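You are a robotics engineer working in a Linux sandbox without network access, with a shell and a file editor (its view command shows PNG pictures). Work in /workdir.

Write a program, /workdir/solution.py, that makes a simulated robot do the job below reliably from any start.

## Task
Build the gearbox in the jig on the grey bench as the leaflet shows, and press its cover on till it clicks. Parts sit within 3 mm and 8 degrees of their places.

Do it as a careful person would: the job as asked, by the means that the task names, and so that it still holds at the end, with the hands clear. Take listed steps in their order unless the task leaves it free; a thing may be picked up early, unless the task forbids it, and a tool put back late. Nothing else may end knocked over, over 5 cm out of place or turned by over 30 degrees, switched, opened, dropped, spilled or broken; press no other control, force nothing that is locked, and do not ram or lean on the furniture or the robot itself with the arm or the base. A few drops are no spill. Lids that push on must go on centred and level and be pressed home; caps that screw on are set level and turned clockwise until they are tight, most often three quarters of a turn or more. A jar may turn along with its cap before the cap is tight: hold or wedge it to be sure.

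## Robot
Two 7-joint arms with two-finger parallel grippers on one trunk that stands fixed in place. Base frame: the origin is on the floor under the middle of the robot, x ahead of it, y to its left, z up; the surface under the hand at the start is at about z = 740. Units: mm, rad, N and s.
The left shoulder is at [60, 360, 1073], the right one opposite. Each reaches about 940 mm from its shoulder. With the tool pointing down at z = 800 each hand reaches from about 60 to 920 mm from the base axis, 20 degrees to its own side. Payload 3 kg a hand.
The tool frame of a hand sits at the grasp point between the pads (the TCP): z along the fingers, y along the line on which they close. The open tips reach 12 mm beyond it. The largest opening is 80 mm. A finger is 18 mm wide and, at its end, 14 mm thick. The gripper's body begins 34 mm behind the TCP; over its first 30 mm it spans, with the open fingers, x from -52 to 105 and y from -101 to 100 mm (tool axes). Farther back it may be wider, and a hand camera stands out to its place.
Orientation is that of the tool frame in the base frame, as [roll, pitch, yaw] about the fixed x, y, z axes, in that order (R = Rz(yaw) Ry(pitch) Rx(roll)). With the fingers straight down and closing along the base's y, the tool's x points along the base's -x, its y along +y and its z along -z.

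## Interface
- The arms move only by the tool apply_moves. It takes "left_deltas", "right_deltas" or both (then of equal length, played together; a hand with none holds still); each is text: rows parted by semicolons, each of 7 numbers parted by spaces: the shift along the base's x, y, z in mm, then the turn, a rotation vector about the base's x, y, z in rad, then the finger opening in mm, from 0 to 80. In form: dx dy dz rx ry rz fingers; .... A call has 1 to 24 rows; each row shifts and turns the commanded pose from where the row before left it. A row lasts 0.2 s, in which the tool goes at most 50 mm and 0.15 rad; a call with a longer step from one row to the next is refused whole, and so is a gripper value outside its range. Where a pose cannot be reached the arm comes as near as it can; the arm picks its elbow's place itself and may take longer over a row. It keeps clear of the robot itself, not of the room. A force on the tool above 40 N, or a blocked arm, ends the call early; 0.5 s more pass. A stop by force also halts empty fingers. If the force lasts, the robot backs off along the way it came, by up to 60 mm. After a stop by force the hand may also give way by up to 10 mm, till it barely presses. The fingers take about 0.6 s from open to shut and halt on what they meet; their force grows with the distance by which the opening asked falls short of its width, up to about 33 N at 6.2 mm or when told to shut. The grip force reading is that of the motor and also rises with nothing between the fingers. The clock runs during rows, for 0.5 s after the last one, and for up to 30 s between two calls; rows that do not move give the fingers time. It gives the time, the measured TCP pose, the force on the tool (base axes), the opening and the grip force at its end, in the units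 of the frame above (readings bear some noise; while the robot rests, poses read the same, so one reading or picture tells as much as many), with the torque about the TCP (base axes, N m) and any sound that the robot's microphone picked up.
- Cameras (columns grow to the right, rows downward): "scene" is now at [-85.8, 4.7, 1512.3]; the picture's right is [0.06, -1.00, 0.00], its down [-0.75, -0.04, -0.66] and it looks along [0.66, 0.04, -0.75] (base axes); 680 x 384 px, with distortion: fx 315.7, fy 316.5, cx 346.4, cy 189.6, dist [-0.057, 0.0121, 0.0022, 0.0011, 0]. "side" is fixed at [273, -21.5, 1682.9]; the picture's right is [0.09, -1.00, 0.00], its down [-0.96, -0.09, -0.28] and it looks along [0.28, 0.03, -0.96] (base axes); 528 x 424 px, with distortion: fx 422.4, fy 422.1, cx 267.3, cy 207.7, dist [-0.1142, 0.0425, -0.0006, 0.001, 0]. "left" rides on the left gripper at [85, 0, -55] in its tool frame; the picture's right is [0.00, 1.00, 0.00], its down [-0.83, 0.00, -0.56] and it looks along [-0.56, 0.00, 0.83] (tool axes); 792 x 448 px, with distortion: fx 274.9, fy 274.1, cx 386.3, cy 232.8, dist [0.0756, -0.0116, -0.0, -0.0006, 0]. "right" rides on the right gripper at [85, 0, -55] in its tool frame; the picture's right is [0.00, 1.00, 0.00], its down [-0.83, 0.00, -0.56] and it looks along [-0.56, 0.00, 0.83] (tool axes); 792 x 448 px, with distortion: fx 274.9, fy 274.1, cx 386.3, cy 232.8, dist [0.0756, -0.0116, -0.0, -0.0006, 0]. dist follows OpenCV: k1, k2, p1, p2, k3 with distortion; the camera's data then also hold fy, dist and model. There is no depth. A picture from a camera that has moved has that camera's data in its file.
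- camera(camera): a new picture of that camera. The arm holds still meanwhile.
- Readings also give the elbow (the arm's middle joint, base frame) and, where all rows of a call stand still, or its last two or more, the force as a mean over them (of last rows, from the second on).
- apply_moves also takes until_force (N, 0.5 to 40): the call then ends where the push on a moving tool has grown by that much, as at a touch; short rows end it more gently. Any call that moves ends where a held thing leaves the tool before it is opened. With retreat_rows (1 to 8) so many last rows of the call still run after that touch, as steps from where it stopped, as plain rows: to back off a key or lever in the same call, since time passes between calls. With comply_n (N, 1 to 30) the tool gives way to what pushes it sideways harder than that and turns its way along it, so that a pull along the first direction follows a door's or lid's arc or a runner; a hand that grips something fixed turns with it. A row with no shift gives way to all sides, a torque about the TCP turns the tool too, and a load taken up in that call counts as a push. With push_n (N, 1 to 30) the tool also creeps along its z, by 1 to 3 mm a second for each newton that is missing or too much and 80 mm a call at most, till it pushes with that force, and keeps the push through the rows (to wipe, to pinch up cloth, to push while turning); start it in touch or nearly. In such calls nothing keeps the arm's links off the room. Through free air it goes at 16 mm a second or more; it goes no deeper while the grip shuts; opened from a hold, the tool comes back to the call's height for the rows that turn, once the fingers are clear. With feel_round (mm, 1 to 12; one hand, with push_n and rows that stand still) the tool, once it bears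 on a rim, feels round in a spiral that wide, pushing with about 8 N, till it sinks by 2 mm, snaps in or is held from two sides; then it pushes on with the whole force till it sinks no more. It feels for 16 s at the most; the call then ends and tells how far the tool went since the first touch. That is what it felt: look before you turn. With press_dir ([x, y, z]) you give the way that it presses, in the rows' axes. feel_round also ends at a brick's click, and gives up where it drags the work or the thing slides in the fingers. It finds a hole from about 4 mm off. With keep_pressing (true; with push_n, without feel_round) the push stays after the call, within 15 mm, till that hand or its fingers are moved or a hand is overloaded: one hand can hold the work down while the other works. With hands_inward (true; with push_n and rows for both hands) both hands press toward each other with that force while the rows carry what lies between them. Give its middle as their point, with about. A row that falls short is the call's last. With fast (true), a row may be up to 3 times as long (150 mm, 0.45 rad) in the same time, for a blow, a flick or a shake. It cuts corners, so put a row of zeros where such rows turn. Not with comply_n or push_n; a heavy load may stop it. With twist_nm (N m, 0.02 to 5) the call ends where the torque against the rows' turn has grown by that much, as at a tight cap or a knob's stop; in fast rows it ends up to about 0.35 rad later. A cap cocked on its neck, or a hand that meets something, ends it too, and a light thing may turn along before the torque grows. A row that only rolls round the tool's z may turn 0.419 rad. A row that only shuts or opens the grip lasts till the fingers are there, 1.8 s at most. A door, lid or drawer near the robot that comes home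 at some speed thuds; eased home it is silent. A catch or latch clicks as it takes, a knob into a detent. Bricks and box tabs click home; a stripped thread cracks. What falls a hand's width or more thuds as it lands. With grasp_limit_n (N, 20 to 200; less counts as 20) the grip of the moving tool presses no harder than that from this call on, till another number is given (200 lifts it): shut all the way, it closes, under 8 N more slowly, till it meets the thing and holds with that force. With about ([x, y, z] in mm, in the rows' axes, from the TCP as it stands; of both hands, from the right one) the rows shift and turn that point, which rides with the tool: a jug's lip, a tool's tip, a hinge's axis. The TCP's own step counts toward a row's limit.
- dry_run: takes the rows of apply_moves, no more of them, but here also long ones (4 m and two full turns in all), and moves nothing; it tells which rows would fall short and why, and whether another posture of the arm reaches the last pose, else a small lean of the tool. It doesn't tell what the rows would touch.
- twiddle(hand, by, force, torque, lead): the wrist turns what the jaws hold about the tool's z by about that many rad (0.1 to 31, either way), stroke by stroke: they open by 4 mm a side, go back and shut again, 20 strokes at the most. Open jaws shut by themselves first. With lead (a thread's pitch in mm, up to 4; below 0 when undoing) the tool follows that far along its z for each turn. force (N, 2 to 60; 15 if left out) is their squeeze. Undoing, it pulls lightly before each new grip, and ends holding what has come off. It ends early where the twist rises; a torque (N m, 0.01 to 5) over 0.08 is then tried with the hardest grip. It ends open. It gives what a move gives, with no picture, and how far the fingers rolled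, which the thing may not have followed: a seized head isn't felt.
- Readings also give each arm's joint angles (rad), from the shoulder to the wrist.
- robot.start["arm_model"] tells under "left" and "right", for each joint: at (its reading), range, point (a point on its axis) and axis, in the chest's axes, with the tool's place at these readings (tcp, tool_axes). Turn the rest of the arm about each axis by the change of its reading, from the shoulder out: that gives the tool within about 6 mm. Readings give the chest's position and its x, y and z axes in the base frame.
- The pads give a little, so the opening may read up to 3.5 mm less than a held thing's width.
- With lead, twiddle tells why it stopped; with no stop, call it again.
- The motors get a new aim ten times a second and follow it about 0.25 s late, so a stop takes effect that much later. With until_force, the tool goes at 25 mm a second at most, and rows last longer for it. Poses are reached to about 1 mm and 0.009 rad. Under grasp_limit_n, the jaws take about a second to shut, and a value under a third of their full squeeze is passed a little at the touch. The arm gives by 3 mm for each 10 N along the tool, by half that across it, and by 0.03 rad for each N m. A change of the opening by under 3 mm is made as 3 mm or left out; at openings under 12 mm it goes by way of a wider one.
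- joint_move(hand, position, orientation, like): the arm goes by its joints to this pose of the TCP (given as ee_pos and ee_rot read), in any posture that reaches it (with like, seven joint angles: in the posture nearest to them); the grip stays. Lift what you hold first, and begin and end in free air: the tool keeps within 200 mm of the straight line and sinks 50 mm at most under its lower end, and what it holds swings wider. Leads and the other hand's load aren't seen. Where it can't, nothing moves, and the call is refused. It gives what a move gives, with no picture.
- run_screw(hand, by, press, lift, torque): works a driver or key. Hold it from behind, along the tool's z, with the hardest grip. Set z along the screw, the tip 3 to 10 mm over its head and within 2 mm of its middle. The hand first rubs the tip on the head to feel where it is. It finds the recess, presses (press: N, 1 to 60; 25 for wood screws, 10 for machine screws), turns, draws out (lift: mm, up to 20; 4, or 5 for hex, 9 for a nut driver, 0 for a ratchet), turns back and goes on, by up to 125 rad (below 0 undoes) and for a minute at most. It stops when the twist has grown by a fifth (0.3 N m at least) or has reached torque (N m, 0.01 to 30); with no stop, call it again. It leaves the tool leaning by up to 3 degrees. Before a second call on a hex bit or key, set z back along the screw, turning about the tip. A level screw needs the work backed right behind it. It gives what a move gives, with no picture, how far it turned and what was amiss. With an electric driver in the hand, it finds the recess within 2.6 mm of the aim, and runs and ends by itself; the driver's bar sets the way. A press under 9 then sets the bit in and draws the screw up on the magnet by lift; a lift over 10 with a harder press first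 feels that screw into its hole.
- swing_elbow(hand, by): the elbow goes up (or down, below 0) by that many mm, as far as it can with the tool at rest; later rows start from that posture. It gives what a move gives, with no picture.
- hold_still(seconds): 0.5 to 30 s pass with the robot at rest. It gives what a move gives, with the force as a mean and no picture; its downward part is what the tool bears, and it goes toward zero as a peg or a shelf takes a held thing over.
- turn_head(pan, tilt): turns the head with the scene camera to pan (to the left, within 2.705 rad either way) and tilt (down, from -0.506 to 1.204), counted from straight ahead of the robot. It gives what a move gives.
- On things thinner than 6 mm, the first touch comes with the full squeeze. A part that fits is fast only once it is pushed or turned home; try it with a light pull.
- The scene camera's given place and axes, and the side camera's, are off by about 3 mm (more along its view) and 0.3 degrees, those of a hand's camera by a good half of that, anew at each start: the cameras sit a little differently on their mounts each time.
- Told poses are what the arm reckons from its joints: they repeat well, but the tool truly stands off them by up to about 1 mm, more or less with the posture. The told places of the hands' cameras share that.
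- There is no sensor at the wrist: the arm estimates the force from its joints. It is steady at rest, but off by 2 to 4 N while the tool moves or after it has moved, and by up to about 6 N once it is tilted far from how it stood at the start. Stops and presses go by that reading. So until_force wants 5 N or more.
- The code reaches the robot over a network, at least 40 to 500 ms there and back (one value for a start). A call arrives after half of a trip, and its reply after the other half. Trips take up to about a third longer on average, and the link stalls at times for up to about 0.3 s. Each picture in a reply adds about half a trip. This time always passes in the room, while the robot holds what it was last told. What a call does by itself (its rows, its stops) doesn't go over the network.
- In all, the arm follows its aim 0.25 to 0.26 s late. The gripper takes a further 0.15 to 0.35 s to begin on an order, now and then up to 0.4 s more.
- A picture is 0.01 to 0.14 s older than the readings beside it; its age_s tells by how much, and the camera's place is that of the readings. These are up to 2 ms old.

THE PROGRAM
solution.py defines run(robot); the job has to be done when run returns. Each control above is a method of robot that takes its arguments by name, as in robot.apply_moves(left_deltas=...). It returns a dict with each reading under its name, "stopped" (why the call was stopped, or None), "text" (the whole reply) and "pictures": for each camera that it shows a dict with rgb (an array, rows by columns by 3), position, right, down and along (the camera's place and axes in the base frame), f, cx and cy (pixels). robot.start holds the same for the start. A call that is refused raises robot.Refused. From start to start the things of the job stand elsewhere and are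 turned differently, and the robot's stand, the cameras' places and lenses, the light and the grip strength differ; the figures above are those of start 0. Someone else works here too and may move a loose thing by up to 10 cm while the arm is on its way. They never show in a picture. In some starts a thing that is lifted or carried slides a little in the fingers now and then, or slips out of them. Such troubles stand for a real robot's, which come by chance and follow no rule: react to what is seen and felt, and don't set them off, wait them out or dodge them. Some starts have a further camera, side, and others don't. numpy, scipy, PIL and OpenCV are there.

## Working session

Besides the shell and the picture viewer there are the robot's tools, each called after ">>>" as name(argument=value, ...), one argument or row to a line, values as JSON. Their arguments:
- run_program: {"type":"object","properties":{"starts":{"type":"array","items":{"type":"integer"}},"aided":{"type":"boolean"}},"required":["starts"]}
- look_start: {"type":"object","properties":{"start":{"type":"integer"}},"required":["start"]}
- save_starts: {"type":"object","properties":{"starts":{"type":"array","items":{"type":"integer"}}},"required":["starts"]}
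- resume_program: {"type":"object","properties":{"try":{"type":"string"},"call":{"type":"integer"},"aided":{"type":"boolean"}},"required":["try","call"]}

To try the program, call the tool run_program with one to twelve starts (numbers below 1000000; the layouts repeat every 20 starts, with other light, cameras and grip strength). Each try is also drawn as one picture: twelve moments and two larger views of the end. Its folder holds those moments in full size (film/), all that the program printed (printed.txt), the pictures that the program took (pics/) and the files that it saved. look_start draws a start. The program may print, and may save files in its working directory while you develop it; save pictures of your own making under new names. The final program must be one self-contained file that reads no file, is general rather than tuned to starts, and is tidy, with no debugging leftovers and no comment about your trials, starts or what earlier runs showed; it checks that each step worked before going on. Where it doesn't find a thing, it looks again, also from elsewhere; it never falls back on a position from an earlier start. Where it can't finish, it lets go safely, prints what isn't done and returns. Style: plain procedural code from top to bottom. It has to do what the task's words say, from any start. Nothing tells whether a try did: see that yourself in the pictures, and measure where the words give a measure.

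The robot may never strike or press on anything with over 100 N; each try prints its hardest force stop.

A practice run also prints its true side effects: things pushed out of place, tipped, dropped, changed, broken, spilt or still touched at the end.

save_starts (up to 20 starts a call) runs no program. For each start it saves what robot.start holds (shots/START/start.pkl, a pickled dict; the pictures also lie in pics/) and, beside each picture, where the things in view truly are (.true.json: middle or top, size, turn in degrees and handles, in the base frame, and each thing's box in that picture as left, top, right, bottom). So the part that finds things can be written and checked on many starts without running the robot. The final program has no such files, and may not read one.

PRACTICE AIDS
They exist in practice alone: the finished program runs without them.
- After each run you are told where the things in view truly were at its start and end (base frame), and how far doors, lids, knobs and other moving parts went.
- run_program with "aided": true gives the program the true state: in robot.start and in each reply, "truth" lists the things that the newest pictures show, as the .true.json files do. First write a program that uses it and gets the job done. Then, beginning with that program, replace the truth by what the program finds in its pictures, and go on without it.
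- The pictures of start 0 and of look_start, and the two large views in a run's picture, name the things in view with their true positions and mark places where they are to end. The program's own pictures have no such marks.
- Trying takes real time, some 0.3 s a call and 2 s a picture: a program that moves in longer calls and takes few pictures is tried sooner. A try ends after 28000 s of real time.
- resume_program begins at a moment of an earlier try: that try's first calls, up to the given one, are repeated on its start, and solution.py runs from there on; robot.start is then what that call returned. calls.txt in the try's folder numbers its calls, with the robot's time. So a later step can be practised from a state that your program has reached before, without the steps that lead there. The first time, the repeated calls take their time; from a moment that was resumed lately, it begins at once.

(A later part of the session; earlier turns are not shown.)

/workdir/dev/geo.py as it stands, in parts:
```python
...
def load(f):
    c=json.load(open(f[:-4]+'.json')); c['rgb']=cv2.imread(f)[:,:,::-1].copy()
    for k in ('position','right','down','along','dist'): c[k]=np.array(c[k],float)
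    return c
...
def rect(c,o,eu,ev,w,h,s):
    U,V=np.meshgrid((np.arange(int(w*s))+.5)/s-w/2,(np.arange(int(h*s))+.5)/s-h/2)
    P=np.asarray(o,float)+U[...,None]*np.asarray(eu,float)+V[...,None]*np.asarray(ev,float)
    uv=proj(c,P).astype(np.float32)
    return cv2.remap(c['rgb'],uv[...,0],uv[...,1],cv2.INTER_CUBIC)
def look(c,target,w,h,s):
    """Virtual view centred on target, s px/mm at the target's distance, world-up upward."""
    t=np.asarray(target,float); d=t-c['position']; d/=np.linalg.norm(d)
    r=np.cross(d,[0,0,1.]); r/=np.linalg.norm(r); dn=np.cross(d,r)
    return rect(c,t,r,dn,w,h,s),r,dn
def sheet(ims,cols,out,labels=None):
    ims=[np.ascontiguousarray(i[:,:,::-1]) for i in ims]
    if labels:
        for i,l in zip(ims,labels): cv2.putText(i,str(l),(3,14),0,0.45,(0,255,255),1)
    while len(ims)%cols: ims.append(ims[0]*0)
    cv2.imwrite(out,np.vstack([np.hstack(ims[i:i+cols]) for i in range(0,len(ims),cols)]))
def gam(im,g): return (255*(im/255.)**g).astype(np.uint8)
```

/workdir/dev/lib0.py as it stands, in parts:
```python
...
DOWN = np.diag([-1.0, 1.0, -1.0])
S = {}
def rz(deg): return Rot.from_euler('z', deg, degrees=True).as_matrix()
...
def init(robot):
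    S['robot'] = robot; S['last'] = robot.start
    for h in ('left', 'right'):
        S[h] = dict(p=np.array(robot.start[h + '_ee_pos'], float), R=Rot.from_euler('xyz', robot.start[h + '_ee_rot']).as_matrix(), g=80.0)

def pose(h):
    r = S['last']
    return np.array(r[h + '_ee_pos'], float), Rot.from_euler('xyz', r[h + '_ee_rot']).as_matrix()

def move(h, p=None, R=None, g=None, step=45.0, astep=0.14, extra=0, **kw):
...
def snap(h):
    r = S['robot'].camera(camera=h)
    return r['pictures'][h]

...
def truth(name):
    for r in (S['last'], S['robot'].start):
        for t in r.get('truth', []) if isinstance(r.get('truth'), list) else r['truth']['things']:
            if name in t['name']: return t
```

View /tmp/a.png

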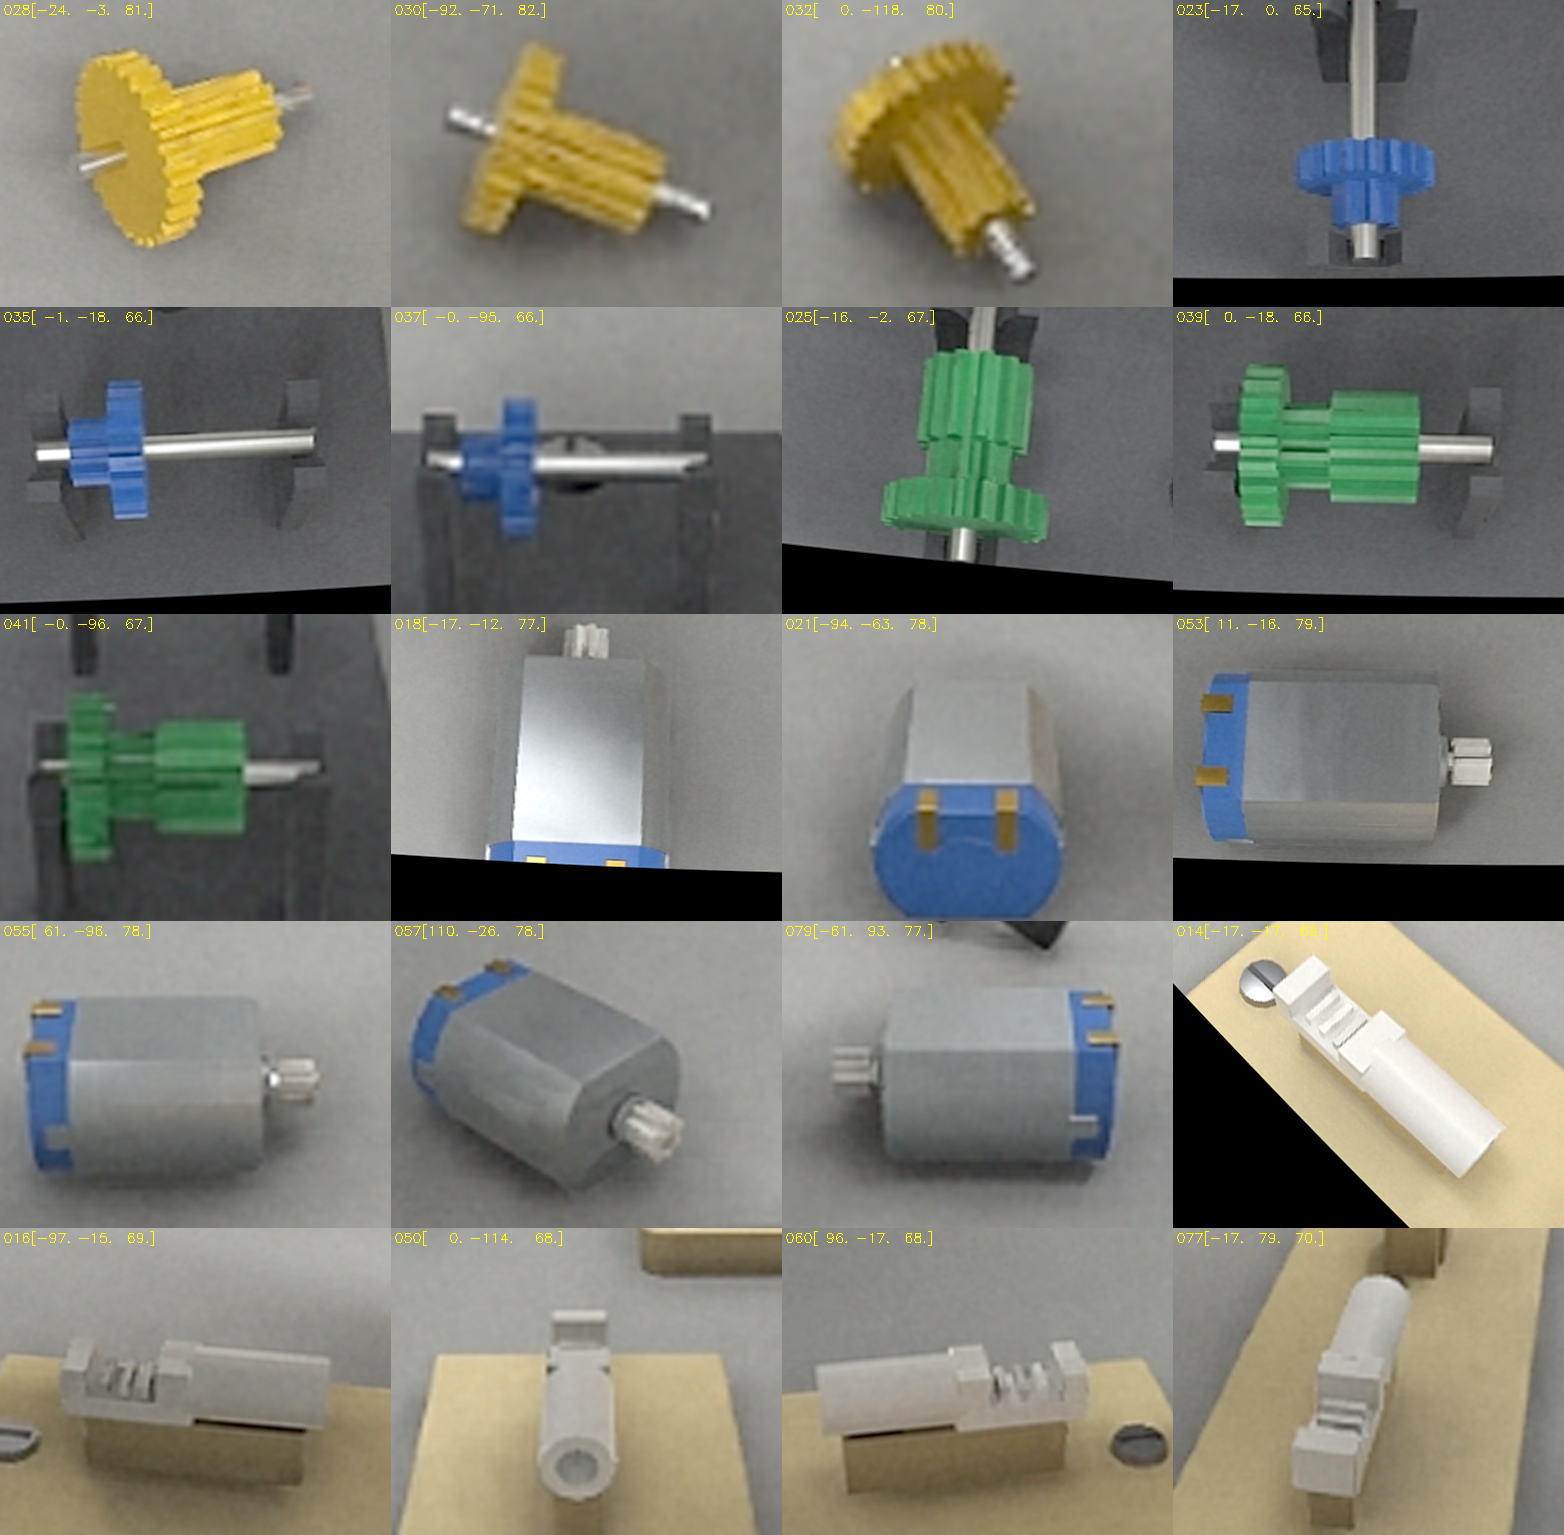

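```bash
cd /workdir; cat > /tmp/r.py <<'E'
import sys; sys.path.insert(0,'/workdir/dev')
from geo import *
import glob
P='runs/006_start15/pics/%s_right.png'
ims=[]
s=13
for n in ('005','009','062'):
    c=load(P%n); print(n,c['position'])
    im=rect(c,[615,-20,760],[0,-1,0],[-1,0,0],120,32,s)
    g=im[...,0]*.5+im[...,1]*1.0; g=cv2.createCLAHE(4,(8,2)).apply(np.clip(g,0,255).astype(np.uint8))
    im=cv2.cvtColor(g,8)
    for u in range(-55,56,5):
        x=int((u+60)*s); cv2.line(im,(x,0),(x,10),(255,0,0)); cv2.putText(im,str(u),(x-8,22),0,.4,(255,0,0))
    for v in range(-14,15,2):
        y=int((16-v)*s); cv2.line(im,(0,y),(10,y),(255,0,0)); cv2.putText(im,str(v),(12,y+4),0,.4,(255,0,0))
    ims.append(im)
sheet(ims,1,'/tmp/a.png')
ims=[]
for n in ('011','064','048','074'):
    c=load(P%n); t=[615,-38,756]
    im=look(c,t,60,36,13)[0]
    g=im[...,0]*.5+im[...,1]*1.0; g=cv2.createCLAHE(4,(4,3)).apply(np.clip(g,0,255).astype(np.uint8))
    ims.append(cv2.cvtColor(g,8))
sheet(ims,2,'/tmp/b.png')
E
python3 /tmp/r.py
```

```text
005 [597.   14.5 826.4]
009 [598.4 -56.4 825.6]
062 [631.9 -41.1 825.5]
```

View /tmp/a.png

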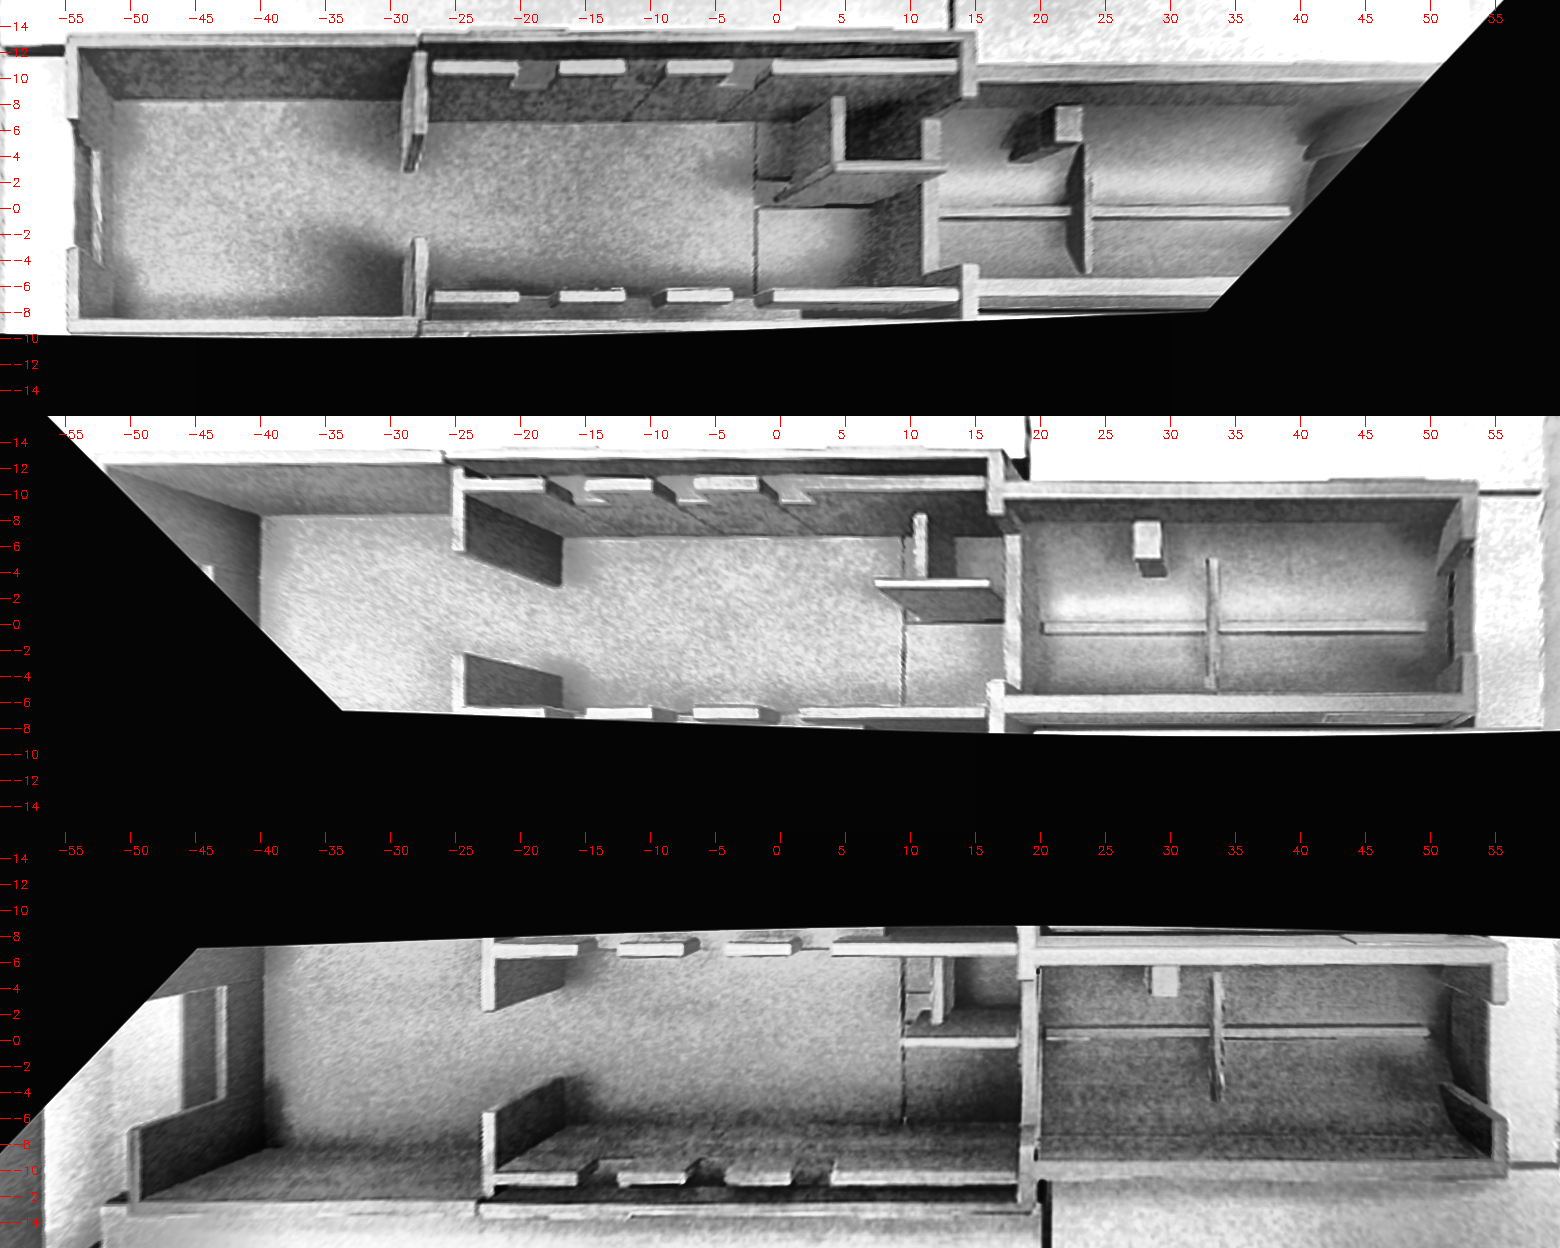

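View /tmp/b.png

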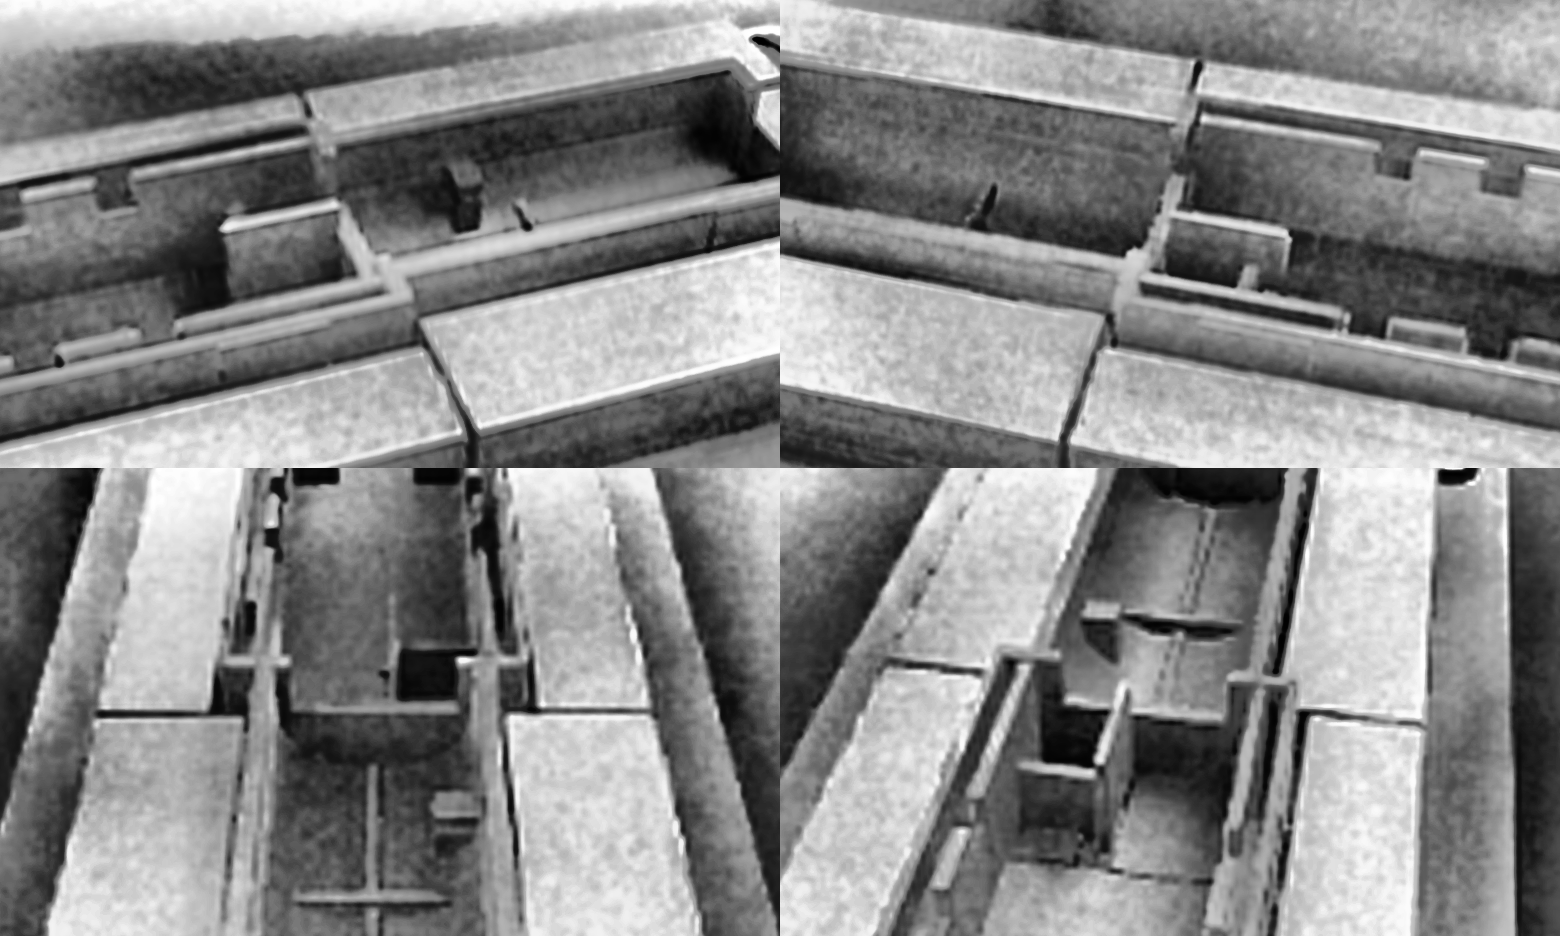

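```bash
cd /workdir; cat > /tmp/r.py <<'E'
import sys; sys.path.insert(0,'/workdir/dev')
from geo import *
ims=[]
for f in ('runs/006_start15/pics/057_right.png',):
    c=load(f)
    for x0 in (200,470):
        im=gam(c['rgb'][300:410,x0:x0+110],.5)
        im=cv2.resize(im,None,fx=7,fy=7,interpolation=cv2.INTER_CUBIC)
        for u in range(0,110,10):
            cv2.putText(im,str(x0+u),(u*7+3,12),0,.4,(255,0,0)); cv2.line(im,(u*7+3,0),(u*7+3,20),(255,0,0))
            cv2.putText(im,str(300+u),(22,u*7+7),0,.4,(255,0,0)); cv2.line(im,(0,u*7+3),(20,u*7+3),(255,0,0))
        ims.append(im)
sheet(ims,2,'/tmp/a.png')
E
python3 /tmp/r.py
```

```text
(no output)
```

View /tmp/a.png

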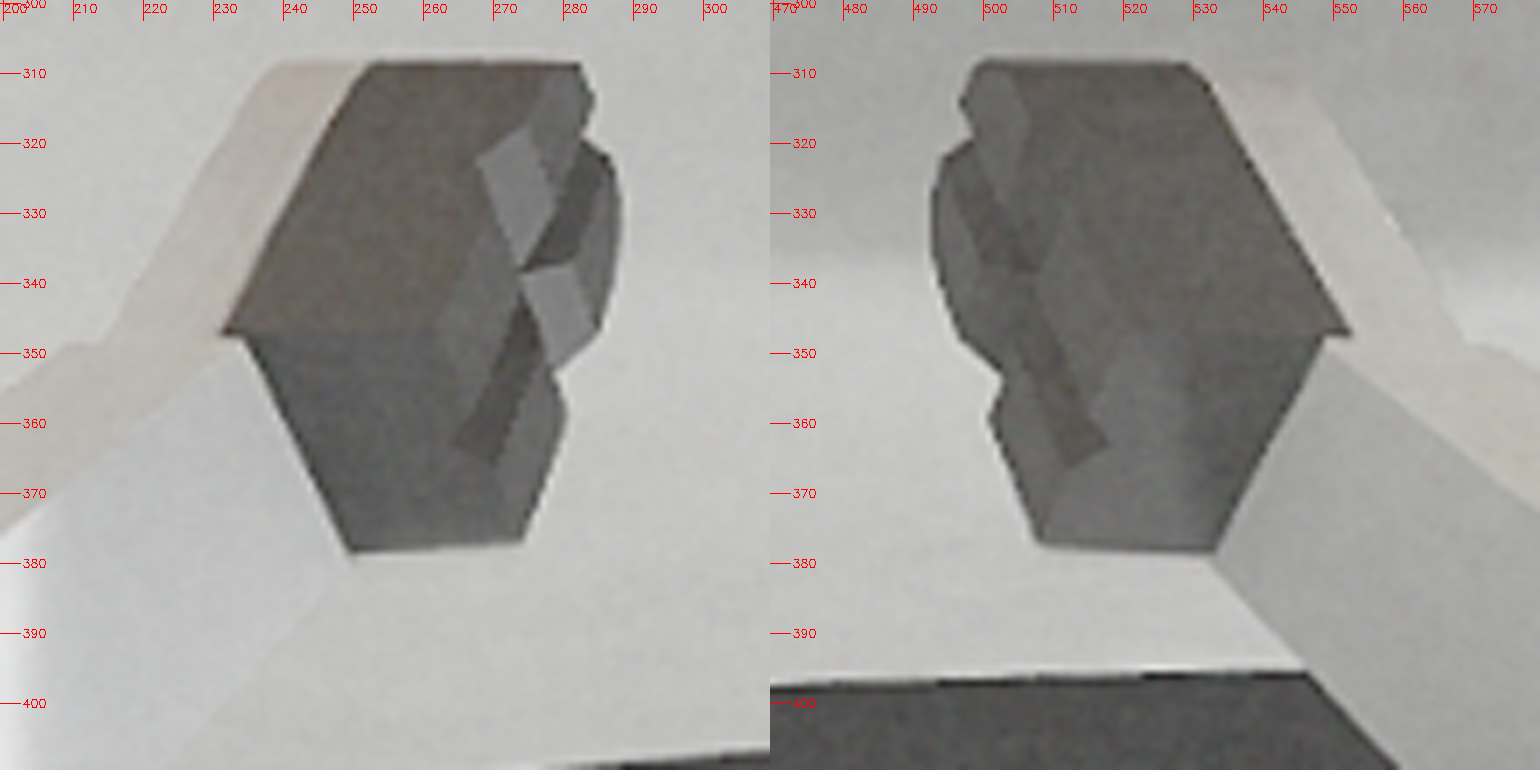

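```bash
cd /workdir; python3 - <<'E'
import pickle, numpy as np, cv2
from scipy.spatial.transform import Rotation as Rot
np.set_printoptions(precision=4,suppress=True)
for s in range(8):
    d=pickle.load(open(f'shots/{s}/start.pkl','rb'))
    for h in ('left','right'):
        R=Rot.from_euler('xyz',d[h+'_ee_rot']).as_matrix(); p=d['pictures'][h]
        g=cv2.cvtColor(p['rgb'],7)[295:400]
        m=(g<55).astype(np.uint8); n,l,st,ce=cv2.connectedComponentsWithStats(cv2.morphologyEx(m,2,np.ones((5,5))))
        k=[i for i in range(1,n) if st[i,4]>800]
        print(s,h,np.round(R.T@(p['position']-d[h+'_ee_pos']),1),R.T@p['along'],R.T@p['right'],[tuple(st[i,:4].tolist()) for i in k][:2])
print(p['position'],p['along'])
import glob,json
for f in sorted(glob.glob('runs/006_start15/pics/0*_right.json'))[:3]: print(open(f).read())
E
```

```text
0 left [ 86.1   0.1 -54.9] [-0.5627  0.0006  0.8267] [ 0.0008  1.     -0.0002] [(495, 37, 49, 49)]
0 right [ 83.9  -0.  -54.8] [-0.564  -0.001   0.8258] [0.0007 1.     0.0016] [(495, 17, 56, 70)]
1 left [ 84.3  -1.  -55.1] [-0.5617 -0.0006  0.8273] [-0.0004  1.      0.0006] [(220, 15, 59, 73), (493, 15, 59, 72)]
1 right [ 86.6   0.1 -55.3] [-0.5616 -0.0002  0.8274] [0.0002 1.     0.0004] [(217, 20, 60, 73), (494, 21, 61, 73)]
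2 left [ 84.5   0.5 -55.1] [-0.5634  0.0002  0.8262] [-0.0009  1.     -0.0009] [(224, 13, 59, 72), (496, 14, 60, 73)]
2 right [ 85.7  -0.8 -55. ] [-0.5633 -0.0012  0.8262] [-0.0011  1.      0.0007] [(221, 14, 57, 70), (490, 15, 56, 71)]
3 left [ 83.8  -0.1 -55.1] [-0.5615  0.002   0.8274] [ 0.0011  1.     -0.0017] [(206, 20, 64, 74), (490, 20, 59, 74)]
3 right [ 86.6  -0.3 -55. ] [-0.5621  0.0022  0.8271] [ 0.0011  1.     -0.002 ] [(216, 18, 61, 74), (495, 19, 61, 74)]
4 left [ 83.6  -0.  -55.1] [-0.5613 -0.0005  0.8275] [0.0015 1.     0.0015] [(227, 19, 57, 71), (493, 19, 58, 71)]
4 right [ 86.5  -0.5 -55.3] [-0.5613 -0.0013  0.8276] [0.0008 1.     0.0022] [(224, 19, 60, 73), (494, 19, 60, 72)]
5 left [ 85.3   0.7 -54.8] [-0.5614  0.0013  0.8275] [ 0.0005  1.     -0.0012] [(230, 24, 51, 59), (497, 36, 47, 47)]
5 right [ 84.6  -0.7 -55. ] [-0.5617  0.0012  0.8273] [ 0.0004  1.     -0.0011] [(219, 20, 57, 71), (491, 20, 56, 70)]
6 left [ 86.   -0.5 -55. ] [-0.5614  0.0004  0.8275] [-0.0007  1.     -0.0009] [(209, 19, 66, 78), (501, 19, 66, 77)]
6 right [ 84.1   0.8 -54.9] [-0.561   0.0009  0.8277] [-0.0001  1.     -0.0012] [(216, 20, 62, 76), (495, 20, 63, 75)]
7 left [ 84.9   1.5 -55.1] [-0.562  -0.0005  0.8271] [-0.0005  1.      0.0003] [(228, 22, 55, 72), (500, 22, 56, 71)]
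7 right [ 84.5  -1.1 -55.1] [-0.562  -0.001   0.8271] [-0.0006  1.      0.0008] [(493, 15, 57, 71), (229, 16, 55, 70)]
[ 363.6 -272.5 1120. ] [ 0.562  -0.0006 -0.8271]
{"position": [504.7, -301.6, 1039.4], "right": [-0.0007, 1.0, -0.0003], "down": [0.8266, 0.0008, 0.5627], "along": [0.5627, 0.0001, -0.8266], "f": 274.9, "cx": 386.3, "cy": 232.8, "fy": 274.1, "dist": [0.0756, -0.0116, -0.0, -0.0006, 0], "model": "radial", "age_s": 0.039}
{"position": [597.0, 14.5, 826.4], "right": [-0.0007, 1.0, 0.0007], "down": [0.6948, 0.0, 0.7192], "along": [0.7192, 0.001, -0.6948], "f": 274.9, "cx": 386.3, "cy": 232.8, "fy": 274.1, "dist": [0.0756, -0.0116, -0.0, -0.0006, 0], "model": "radial", "age_s": 0.03}
{"position": [599.1, -21.8, 825.6], "right": [0.0, 1.0, 0.0012], "down": [0.6872, -0.0009, 0.7265], "along": [0.7265, 0.0008, -0.6872], "f": 274.9, "cx": 386.3, "cy": 232.8, "fy": 274.1, "dist": [0.0756, -0.0116, -0.0, -0.0006, 0], "model": "radial", "age_s": 0.023}
```

```bash
cd /workdir; cat dev/lib0.py > solution.py; cat >> solution.py <<'E'

def run(robot):
    init(robot)
    np.set_printoptions(precision=4, suppress=True)
    H = np.array(truth('housing')['centre'])
    log = []
    def shot(h, tag):
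        r = S['last'] = robot.hold_still(seconds=0.5)
        p = snap(h); t, R = pose(h)
        log.append((h, tag, t, R, r[h + '_finger_gap'], p))
        if h == 'left' and tag != 'gap': print(h, np.round(R.T @ (p['position'] - t), 1), R.T @ p['along'], r[h + '_finger_gap'])
    move('right', [400, -500, 1000])
    for h, sg in (('left', 1), ('right', -1)):
        move(h, [420, 0, 900], DOWN)
        for g in (80, 50, 25, 0):
            move(h, g=g, extra=5); shot(h, 'gap')
        move(h, g=80)
        for yaw, off, z in ((0, 30, 800), (0, 0, 950), (-sg * 90, 20, 800), (-sg * 45, 0, 850), (0, 0, 790), (sg * 90, 20, 800)):
            move(h, H * [1, 1, 0] + rz(yaw) @ [off, 0, z], rz(yaw) @ DOWN); shot(h, 'housing')
        move(h, [400, sg * 500, 1000], DOWN)
    pickle.dump((H, log), open('cal.pkl', 'wb'))
E
```

```text
(no output)
```

>>> run_program(
  starts=[6,4,15],
  aided=true,
)

```text
start 6: the program ran to its end; ended at 88 s after 67 calls; force stops 0; side effects: none; picture: runs/007_start6/film.png
truly, at the start (base frame, mm): pinion motor middle [504.0, 156.0, 748.0], turned 102.0 degrees; yellow crown gear middle [735.0, 118.0, 745.0], turned 48.0 degrees; blue spur gear middle [575.0, 197.0, 760.0], turned -90.0 degrees; green cam gear middle [575.0, 113.0, 760.0], turned -90.0 degrees; white plunger middle [575.0, -160.0, 757.0], turned 90.0 degrees; black lever middle [664.0, -25.0, 743.0], turned -146.0 degrees; labelled cover middle [739.0, -158.0, 744.0], turned -88.0 degrees; open housing middle [615.0, -20.0, 754.0], turned -90.0 degrees; pond disc middle [600.0, -405.0, 754.0], turned -90.0 degrees; orange fish middle [730.0, -360.0, 759.0], turned -140.0 degrees; orange fish middle [730.0, -404.0, 759.0], turned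 -90.0 degrees; gearbox leaflet middle [892.0, -61.0, 873.0], turned -88.0 degrees; orange fish middle [730.0, -448.0, 759.0], turned -40.0 degrees
truly, at the end (base frame, mm): pinion motor middle [504.0, 156.0, 748.0], turned 102.0 degrees; yellow crown gear middle [735.0, 118.0, 745.0], turned 48.0 degrees; blue spur gear middle [575.0, 197.0, 760.0], turned -90.0 degrees; green cam gear middle [575.0, 113.0, 760.0], turned -90.0 degrees; white plunger middle [575.0, -160.0, 757.0], turned 90.0 degrees; black lever middle [664.0, -25.0, 743.0], turned -146.0 degrees; labelled cover middle [739.0, -158.0, 744.0], turned -88.0 degrees; pond disc middle [600.0, -405.0, 754.0], turned -90.0 degrees; game tub middle [615.0, -619.0, 755.0], turned -90.0 degrees; purple fish middle [730.0, -492.0, 759.0], turned -115.0 degrees; game motor middle [566.0, -781.0, 748.0], turned -4.0 degrees; purple fish middle [730.0, -536.0, 759.0], turned -65.0 degrees; orange fish middle [730.0, -448.0, 759.0], turned -40.0 degrees; purple fish middle [730.0, -580.0, 759.0], turned -15.0 degrees; orange fish middle [730.0, -404.0, 759.0], turned -90.0 degrees; orange fish middle [730.0, -360.0, 759.0], turned -140.0 degrees
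left [ 86.2  -0.6 -55.1] [-0.561   0.0008  0.8278] 79.5
left [ 86.1  -0.4 -55.2] [-0.5606  0.0007  0.828 ] 79.5
short [ 1.8  0.9 -0.6] oint angles: [-0.052, -0.489, -0.349, 2.731, -0.209, 0.883, -0.23]
right_elbow: [-21.1, -384.0, 1388.0]
left joints allow a turn about the tool's z of: [3.142, -3.491]
chest position: [-0.1, -0.1, 1073.1]
chest axes: [[1.0, 0.0, 0.0], [0.0, 1.0, 0.0], [0.0, 0.0, 1.0]]
head pan, tilt: [-0.068, 0.846]
left [ 84.4  -1.4 -55.2] [-0.5614 -0.0011  0.8276] 79.5
left [ 85.8  -0.8 -55.1] [-0.5611 -0.0007  0.8278] 79.5
left [ 86.4  -0.5 -55. ] [-0.562   0.0002  0.8272] 79.5
left [ 85.3   1.3 -55. ] [-0.5633  0.0012  0.8263] 79.5

start 4: the program ran to its end; ended at 83 s after 67 calls; force stops 0; side effects: none; picture: runs/007_start4/film.png
truly, at the start (base frame, mm): pinion motor middle [583.0, 64.0, 748.0], turned 60.0 degrees; yellow crown gear middle [549.0, -114.0, 745.0], turned 71.0 degrees; blue spur gear middle [625.0, 247.0, 760.0], turned -90.0 degrees; green cam gear middle [625.0, 163.0, 760.0], turned -90.0 degrees; white plunger middle [625.0, -110.0, 757.0], turned 90.0 degrees; black lever middle [684.0, -160.0, 747.0], turned 144.0 degrees; labelled cover middle [745.0, -130.0, 750.0], turned -91.0 degrees; open housing middle [665.0, 30.0, 754.0], turned -90.0 degrees; pond disc middle [650.0, -355.0, 754.0], turned -90.0 degrees; gearbox leaflet middle [921.0, 17.0, 873.0], turned -102.0 degrees; orange fish middle [780.0, -310.0, 759.0], turned -140.0 degrees; orange fish middle [780.0, -354.0, 759.0], turned -90.0 degrees
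truly, at the end (base frame, mm): pinion motor middle [583.0, 64.0, 748.0], turned 60.0 degrees; yellow crown gear middle [549.0, -114.0, 745.0], turned 71.0 degrees; blue spur gear middle [625.0, 247.0, 760.0], turned -90.0 degrees; green cam gear middle [625.0, 163.0, 760.0], turned -90.0 degrees; white plunger middle [625.0, -110.0, 757.0], turned 90.0 degrees; black lever middle [684.0, -160.0, 747.0], turned 144.0 degrees; labelled cover middle [745.0, -130.0, 750.0], turned -91.0 degrees; game tub middle [665.0, -569.0, 755.0], turned -90.0 degrees; pond disc middle [650.0, -355.0, 754.0], turned -90.0 degrees; game motor middle [616.0, -731.0, 748.0], turned -4.0 degrees; purple fish middle [780.0, -486.0, 759.0], turned -65.0 degrees; purple fish middle [780.0, -530.0, 759.0], turned -15.0 degrees
left [ 84.    0.1 -55.1] [-0.5612 -0.0014  0.8276] 79.7
left [ 83.9  -0.1 -54.7] [-0.5622 -0.0002  0.8269] 79.7
left [ 85.2   1.5 -54.9] [-0.5641  0.0006  0.8256] 79.7
left [ 84.    0.8 -55. ] [-0.5625  0.001   0.8267] 79.7
left [ 83.9  -0.1 -55.1] [-0.5622 -0.0009  0.827 ] 79.7
left [ 85.1  -1.4 -55.1] [-0.5604  0.0015  0.8282] 79.7
short [ 1.1 -1.8  0.4] ight_joint angles: [0.347, 0.171, 0.428, 2.367, -0.12, 0.621, 0.867]
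right_elbow: [168.9, -284.0, 1372.0]
right joints allow a turn about the tool's z of: [1.222, -5.061]
chest position: [0.0, 0.1, 1072.9]
chest axes: [[1.0, 0.0, 0.0], [0.0, 1.0, 0.0], [0.0, 0.0, 1.0]]
head pan, tilt: [0.108, 0.845]

start 15: the program ran to its end; ended at 87 s after 67 calls; force stops 0; side effects: none; picture: runs/007_start15/film.png
truly, at the start (base frame, mm): pinion motor middle [518.0, -28.0, 748.0], turned 33.0 degrees; yellow crown gear middle [649.0, 150.0, 745.0], turned 37.0 degrees; blue spur gear middle [575.0, 197.0, 760.0], turned -90.0 degrees; green cam gear middle [575.0, 113.0, 760.0], turned -90.0 degrees; white plunger middle [575.0, -160.0, 757.0], turned 90.0 degrees; black lever middle [543.0, -69.0, 747.0], turned -176.0 degrees; labelled cover middle [676.0, -181.0, 754.0], turned -93.0 degrees; pond disc middle [600.0, -405.0, 754.0], turned -90.0 degrees; orange fish middle [730.0, -360.0, 759.0], turned -140.0 degrees; orange fish middle [730.0, -404.0, 759.0], turned -90.0 degrees; orange fish middle [730.0, -448.0, 759.0], turned -40.0 degrees; purple fish middle [730.0, -492.0, 759.0], turned -115.0 degrees; purple fish middle [730.0, -536.0, 759.0], turned -65.0 degrees; open housing middle [615.0, -20.0, 754.0], turned -90.0 degrees; gearbox leaflet middle [850.0, -94.0, 873.0], turned -87.0 degrees; purple fish middle [730.0, -580.0, 759.0], turned -15.0 degrees
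truly, at the end (base frame, mm): pinion motor middle [518.0, -28.0, 748.0], turned 33.0 degrees; yellow crown gear middle [649.0, 150.0, 745.0], turned 37.0 degrees; blue spur gear middle [575.0, 197.0, 760.0], turned -90.0 degrees; green cam gear middle [575.0, 113.0, 760.0], turned -90.0 degrees; white plunger middle [575.0, -160.0, 757.0], turned 90.0 degrees; black lever middle [543.0, -69.0, 747.0], turned -176.0 degrees; labelled cover middle [676.0, -181.0, 754.0], turned -93.0 degrees; pond disc middle [600.0, -405.0, 754.0], turned -90.0 degrees; game tub middle [615.0, -619.0, 755.0], turned -90.0 degrees; purple fish middle [730.0, -492.0, 759.0], turned -115.0 degrees; game motor middle [566.0, -781.0, 748.0], turned -4.0 degrees; purple fish middle [730.0, -536.0, 759.0], turned -65.0 degrees; orange fish middle [730.0, -448.0, 759.0], turned -40.0 degrees; purple fish middle [730.0, -580.0, 759.0], turned -15.0 degrees; orange fish middle [730.0, -404.0, 759.0], turned -90.0 degrees; orange fish middle [730.0, -360.0, 759.0], turned -140.0 degrees
left [ 84.5   1.2 -54.7] [-0.5625 -0.0011  0.8268] 79.9
left [ 84.9   1.2 -55.1] [-0.562   0.0006  0.8271] 79.9
left [ 86.1   0.4 -54.9] [-0.563  -0.0005  0.8265] 79.9
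left [ 85.6   0.6 -54.6] [-0.5622 -0.0004  0.8271] 79.9
left [ 84.7   1.2 -54.8] [-0.5623 -0.0014  0.8269] 79.9
left [ 84.2  -0.4 -55. ] [-0.5624  0.0009  0.8269] 79.9
```

```bash
cd /workdir; cat > dev/bundle.py <<'E'
import numpy as np, cv2, pickle, glob
from scipy.spatial.transform import Rotation as Rot
from scipy.optimize import least_squares
from scipy.sparse import lil_matrix
np.set_printoptions(precision=2,suppress=True,linewidth=160)
A0=np.arctan2(0.5621,0.8271)
AX=np.array([[0,1,0],[-np.cos(A0),0,-np.sin(A0)],[-np.sin(A0),0,np.cos(A0)]])  # rows right, down, along (tool axes)
P0=np.array([85.,0,-55])
def pj(pic,Q,fs=1.0):
    x=Q[...,0]/Q[...,2]; y=Q[...,1]/Q[...,2]
    k1,k2,p1,p2,k3=pic['dist']; r2=x*x+y*y; k=1+r2*(k1+r2*k2)
    return np.stack([fs*pic['f']*(x*k+2*p1*x*y+p2*(r2+2*x*x))+pic['cx'],fs*pic['fy']*(y*k+p1*(r2+2*y*y)+2*p2*x*y)+pic['cy']],-1)
def ptool(pic,m,P):
    return pj(pic,((P-P0)@AX.T-m[:3])@Rot.from_rotvec(m[3:6]/100).as_matrix(),1+m[6]/100)
def search(F,uv,n,reach):
    s=np.arange(-reach-1.5,reach+1.6,.5); t=np.stack([-n[:,1],n[:,0]],1)
    pr=0
    for k in (-1,0,1):
        q=(uv[:,None]+s[None,:,None]*n[:,None]+k*t[:,None]).astype(np.float32)
        pr=pr+cv2.remap(F,q[...,0],q[...,1],cv2.INTER_CUBIC)/3
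    g=(pr[:,:-4]+pr[:,1:-3]*1-pr[:,3:-1]*1-pr[:,4:])/2; s=s[2:-2]
    i=np.argmax((g*np.exp(-.5*(s/(reach*1.2))**2))[:,1:-1],1)+1; r=np.arange(len(uv))
    a,b,c=g[r,i-1],g[r,i],g[r,i+1]
    d=np.clip(.5*(a-c)/np.minimum(a-2*b+c,-1e-6),-1,1)
    return s[i]+d*.5,b
def back(uv,pic,axis,val):
    x=cv2.undistortPoints(np.array([[uv]],float),np.array([[pic['f'],0,pic['cx']],[0,pic['fy'],pic['cy']],[0,0,1]]),pic['dist'])[0,0]
    d=np.array([x[0],x[1],1])@AX
    return P0+d*(val-P0[axis])/d[axis]
if __name__=='__main__':
    V=[];cams=[]
    for f in sorted(glob.glob('runs/007_*/cal.pkl')+glob.glob('runs/007_*/*/cal.pkl')):
        H,log=pickle.load(open(f,'rb'))
        for h,tag,t,R,gap,pic in log:
            if (f,h) not in cams: cams.append((f,h))
            V.append(dict(c=cams.index((f,h)),tag=tag,t=t,R=R,gap=gap,pic=pic,H=H))
    print(cams,[v['gap'] for v in V if v['tag']=='gap'])
    px=dict(A=(252.4,308.6,8.8),B=(282.4,308.6,8.5),F=(288.4,328.9,-3),G=(287.4,338.9,-6),Hh=(285.3,346.7,-8),J=(280.6,358.4,-8.5),K=(274.3,377,-8.5),L=(249.6,378.6,-8.8),M=(234.3,347.4,8.8),N=(231.1,347,8.8))
    pic=V[0]['pic']
    for k,(u,v,x) in px.items(): print(k,back((u-2.8,v),pic,0,x))
E
python3 dev/bundle.py; ls runs/007_start6
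```

```text
[('runs/007_start15/cal.pkl', 'left'), ('runs/007_start15/cal.pkl', 'right'), ('runs/007_start4/cal.pkl', 'left'), ('runs/007_start4/cal.pkl', 'right'), ('runs/007_start6/cal.pkl', 'left'), ('runs/007_start6/cal.pkl', 'right')] [79.9, 50.0, 25.2, 0.0, 79.9, 50.0, 25.2, 0.0, 79.9, 50.0, 25.1, 0.0, 79.9, 50.0, 25.1, 0.0, 80.1, 50.1, 24.9, 0.0, 80.1, 50.1, 24.9, 0.0]
A [  8.8  -47.13  10.48]
B [  8.5  -37.1   10.52]
F [ -3.   -37.36  10.84]
G [ -6.   -37.65   8.78]
Hh [ -8.   -38.22   6.97]
J [ -8.5  -38.61   2.79]
K [ -8.5  -38.47  -3.69]
L [ -8.8  -46.54  -3.83]
M [  8.8  -46.29  -4.06]
N [  8.8  -47.29  -3.9 ]
cal.pkl
calls.txt
film
film.png
pics
printed.txt
solution.py
```

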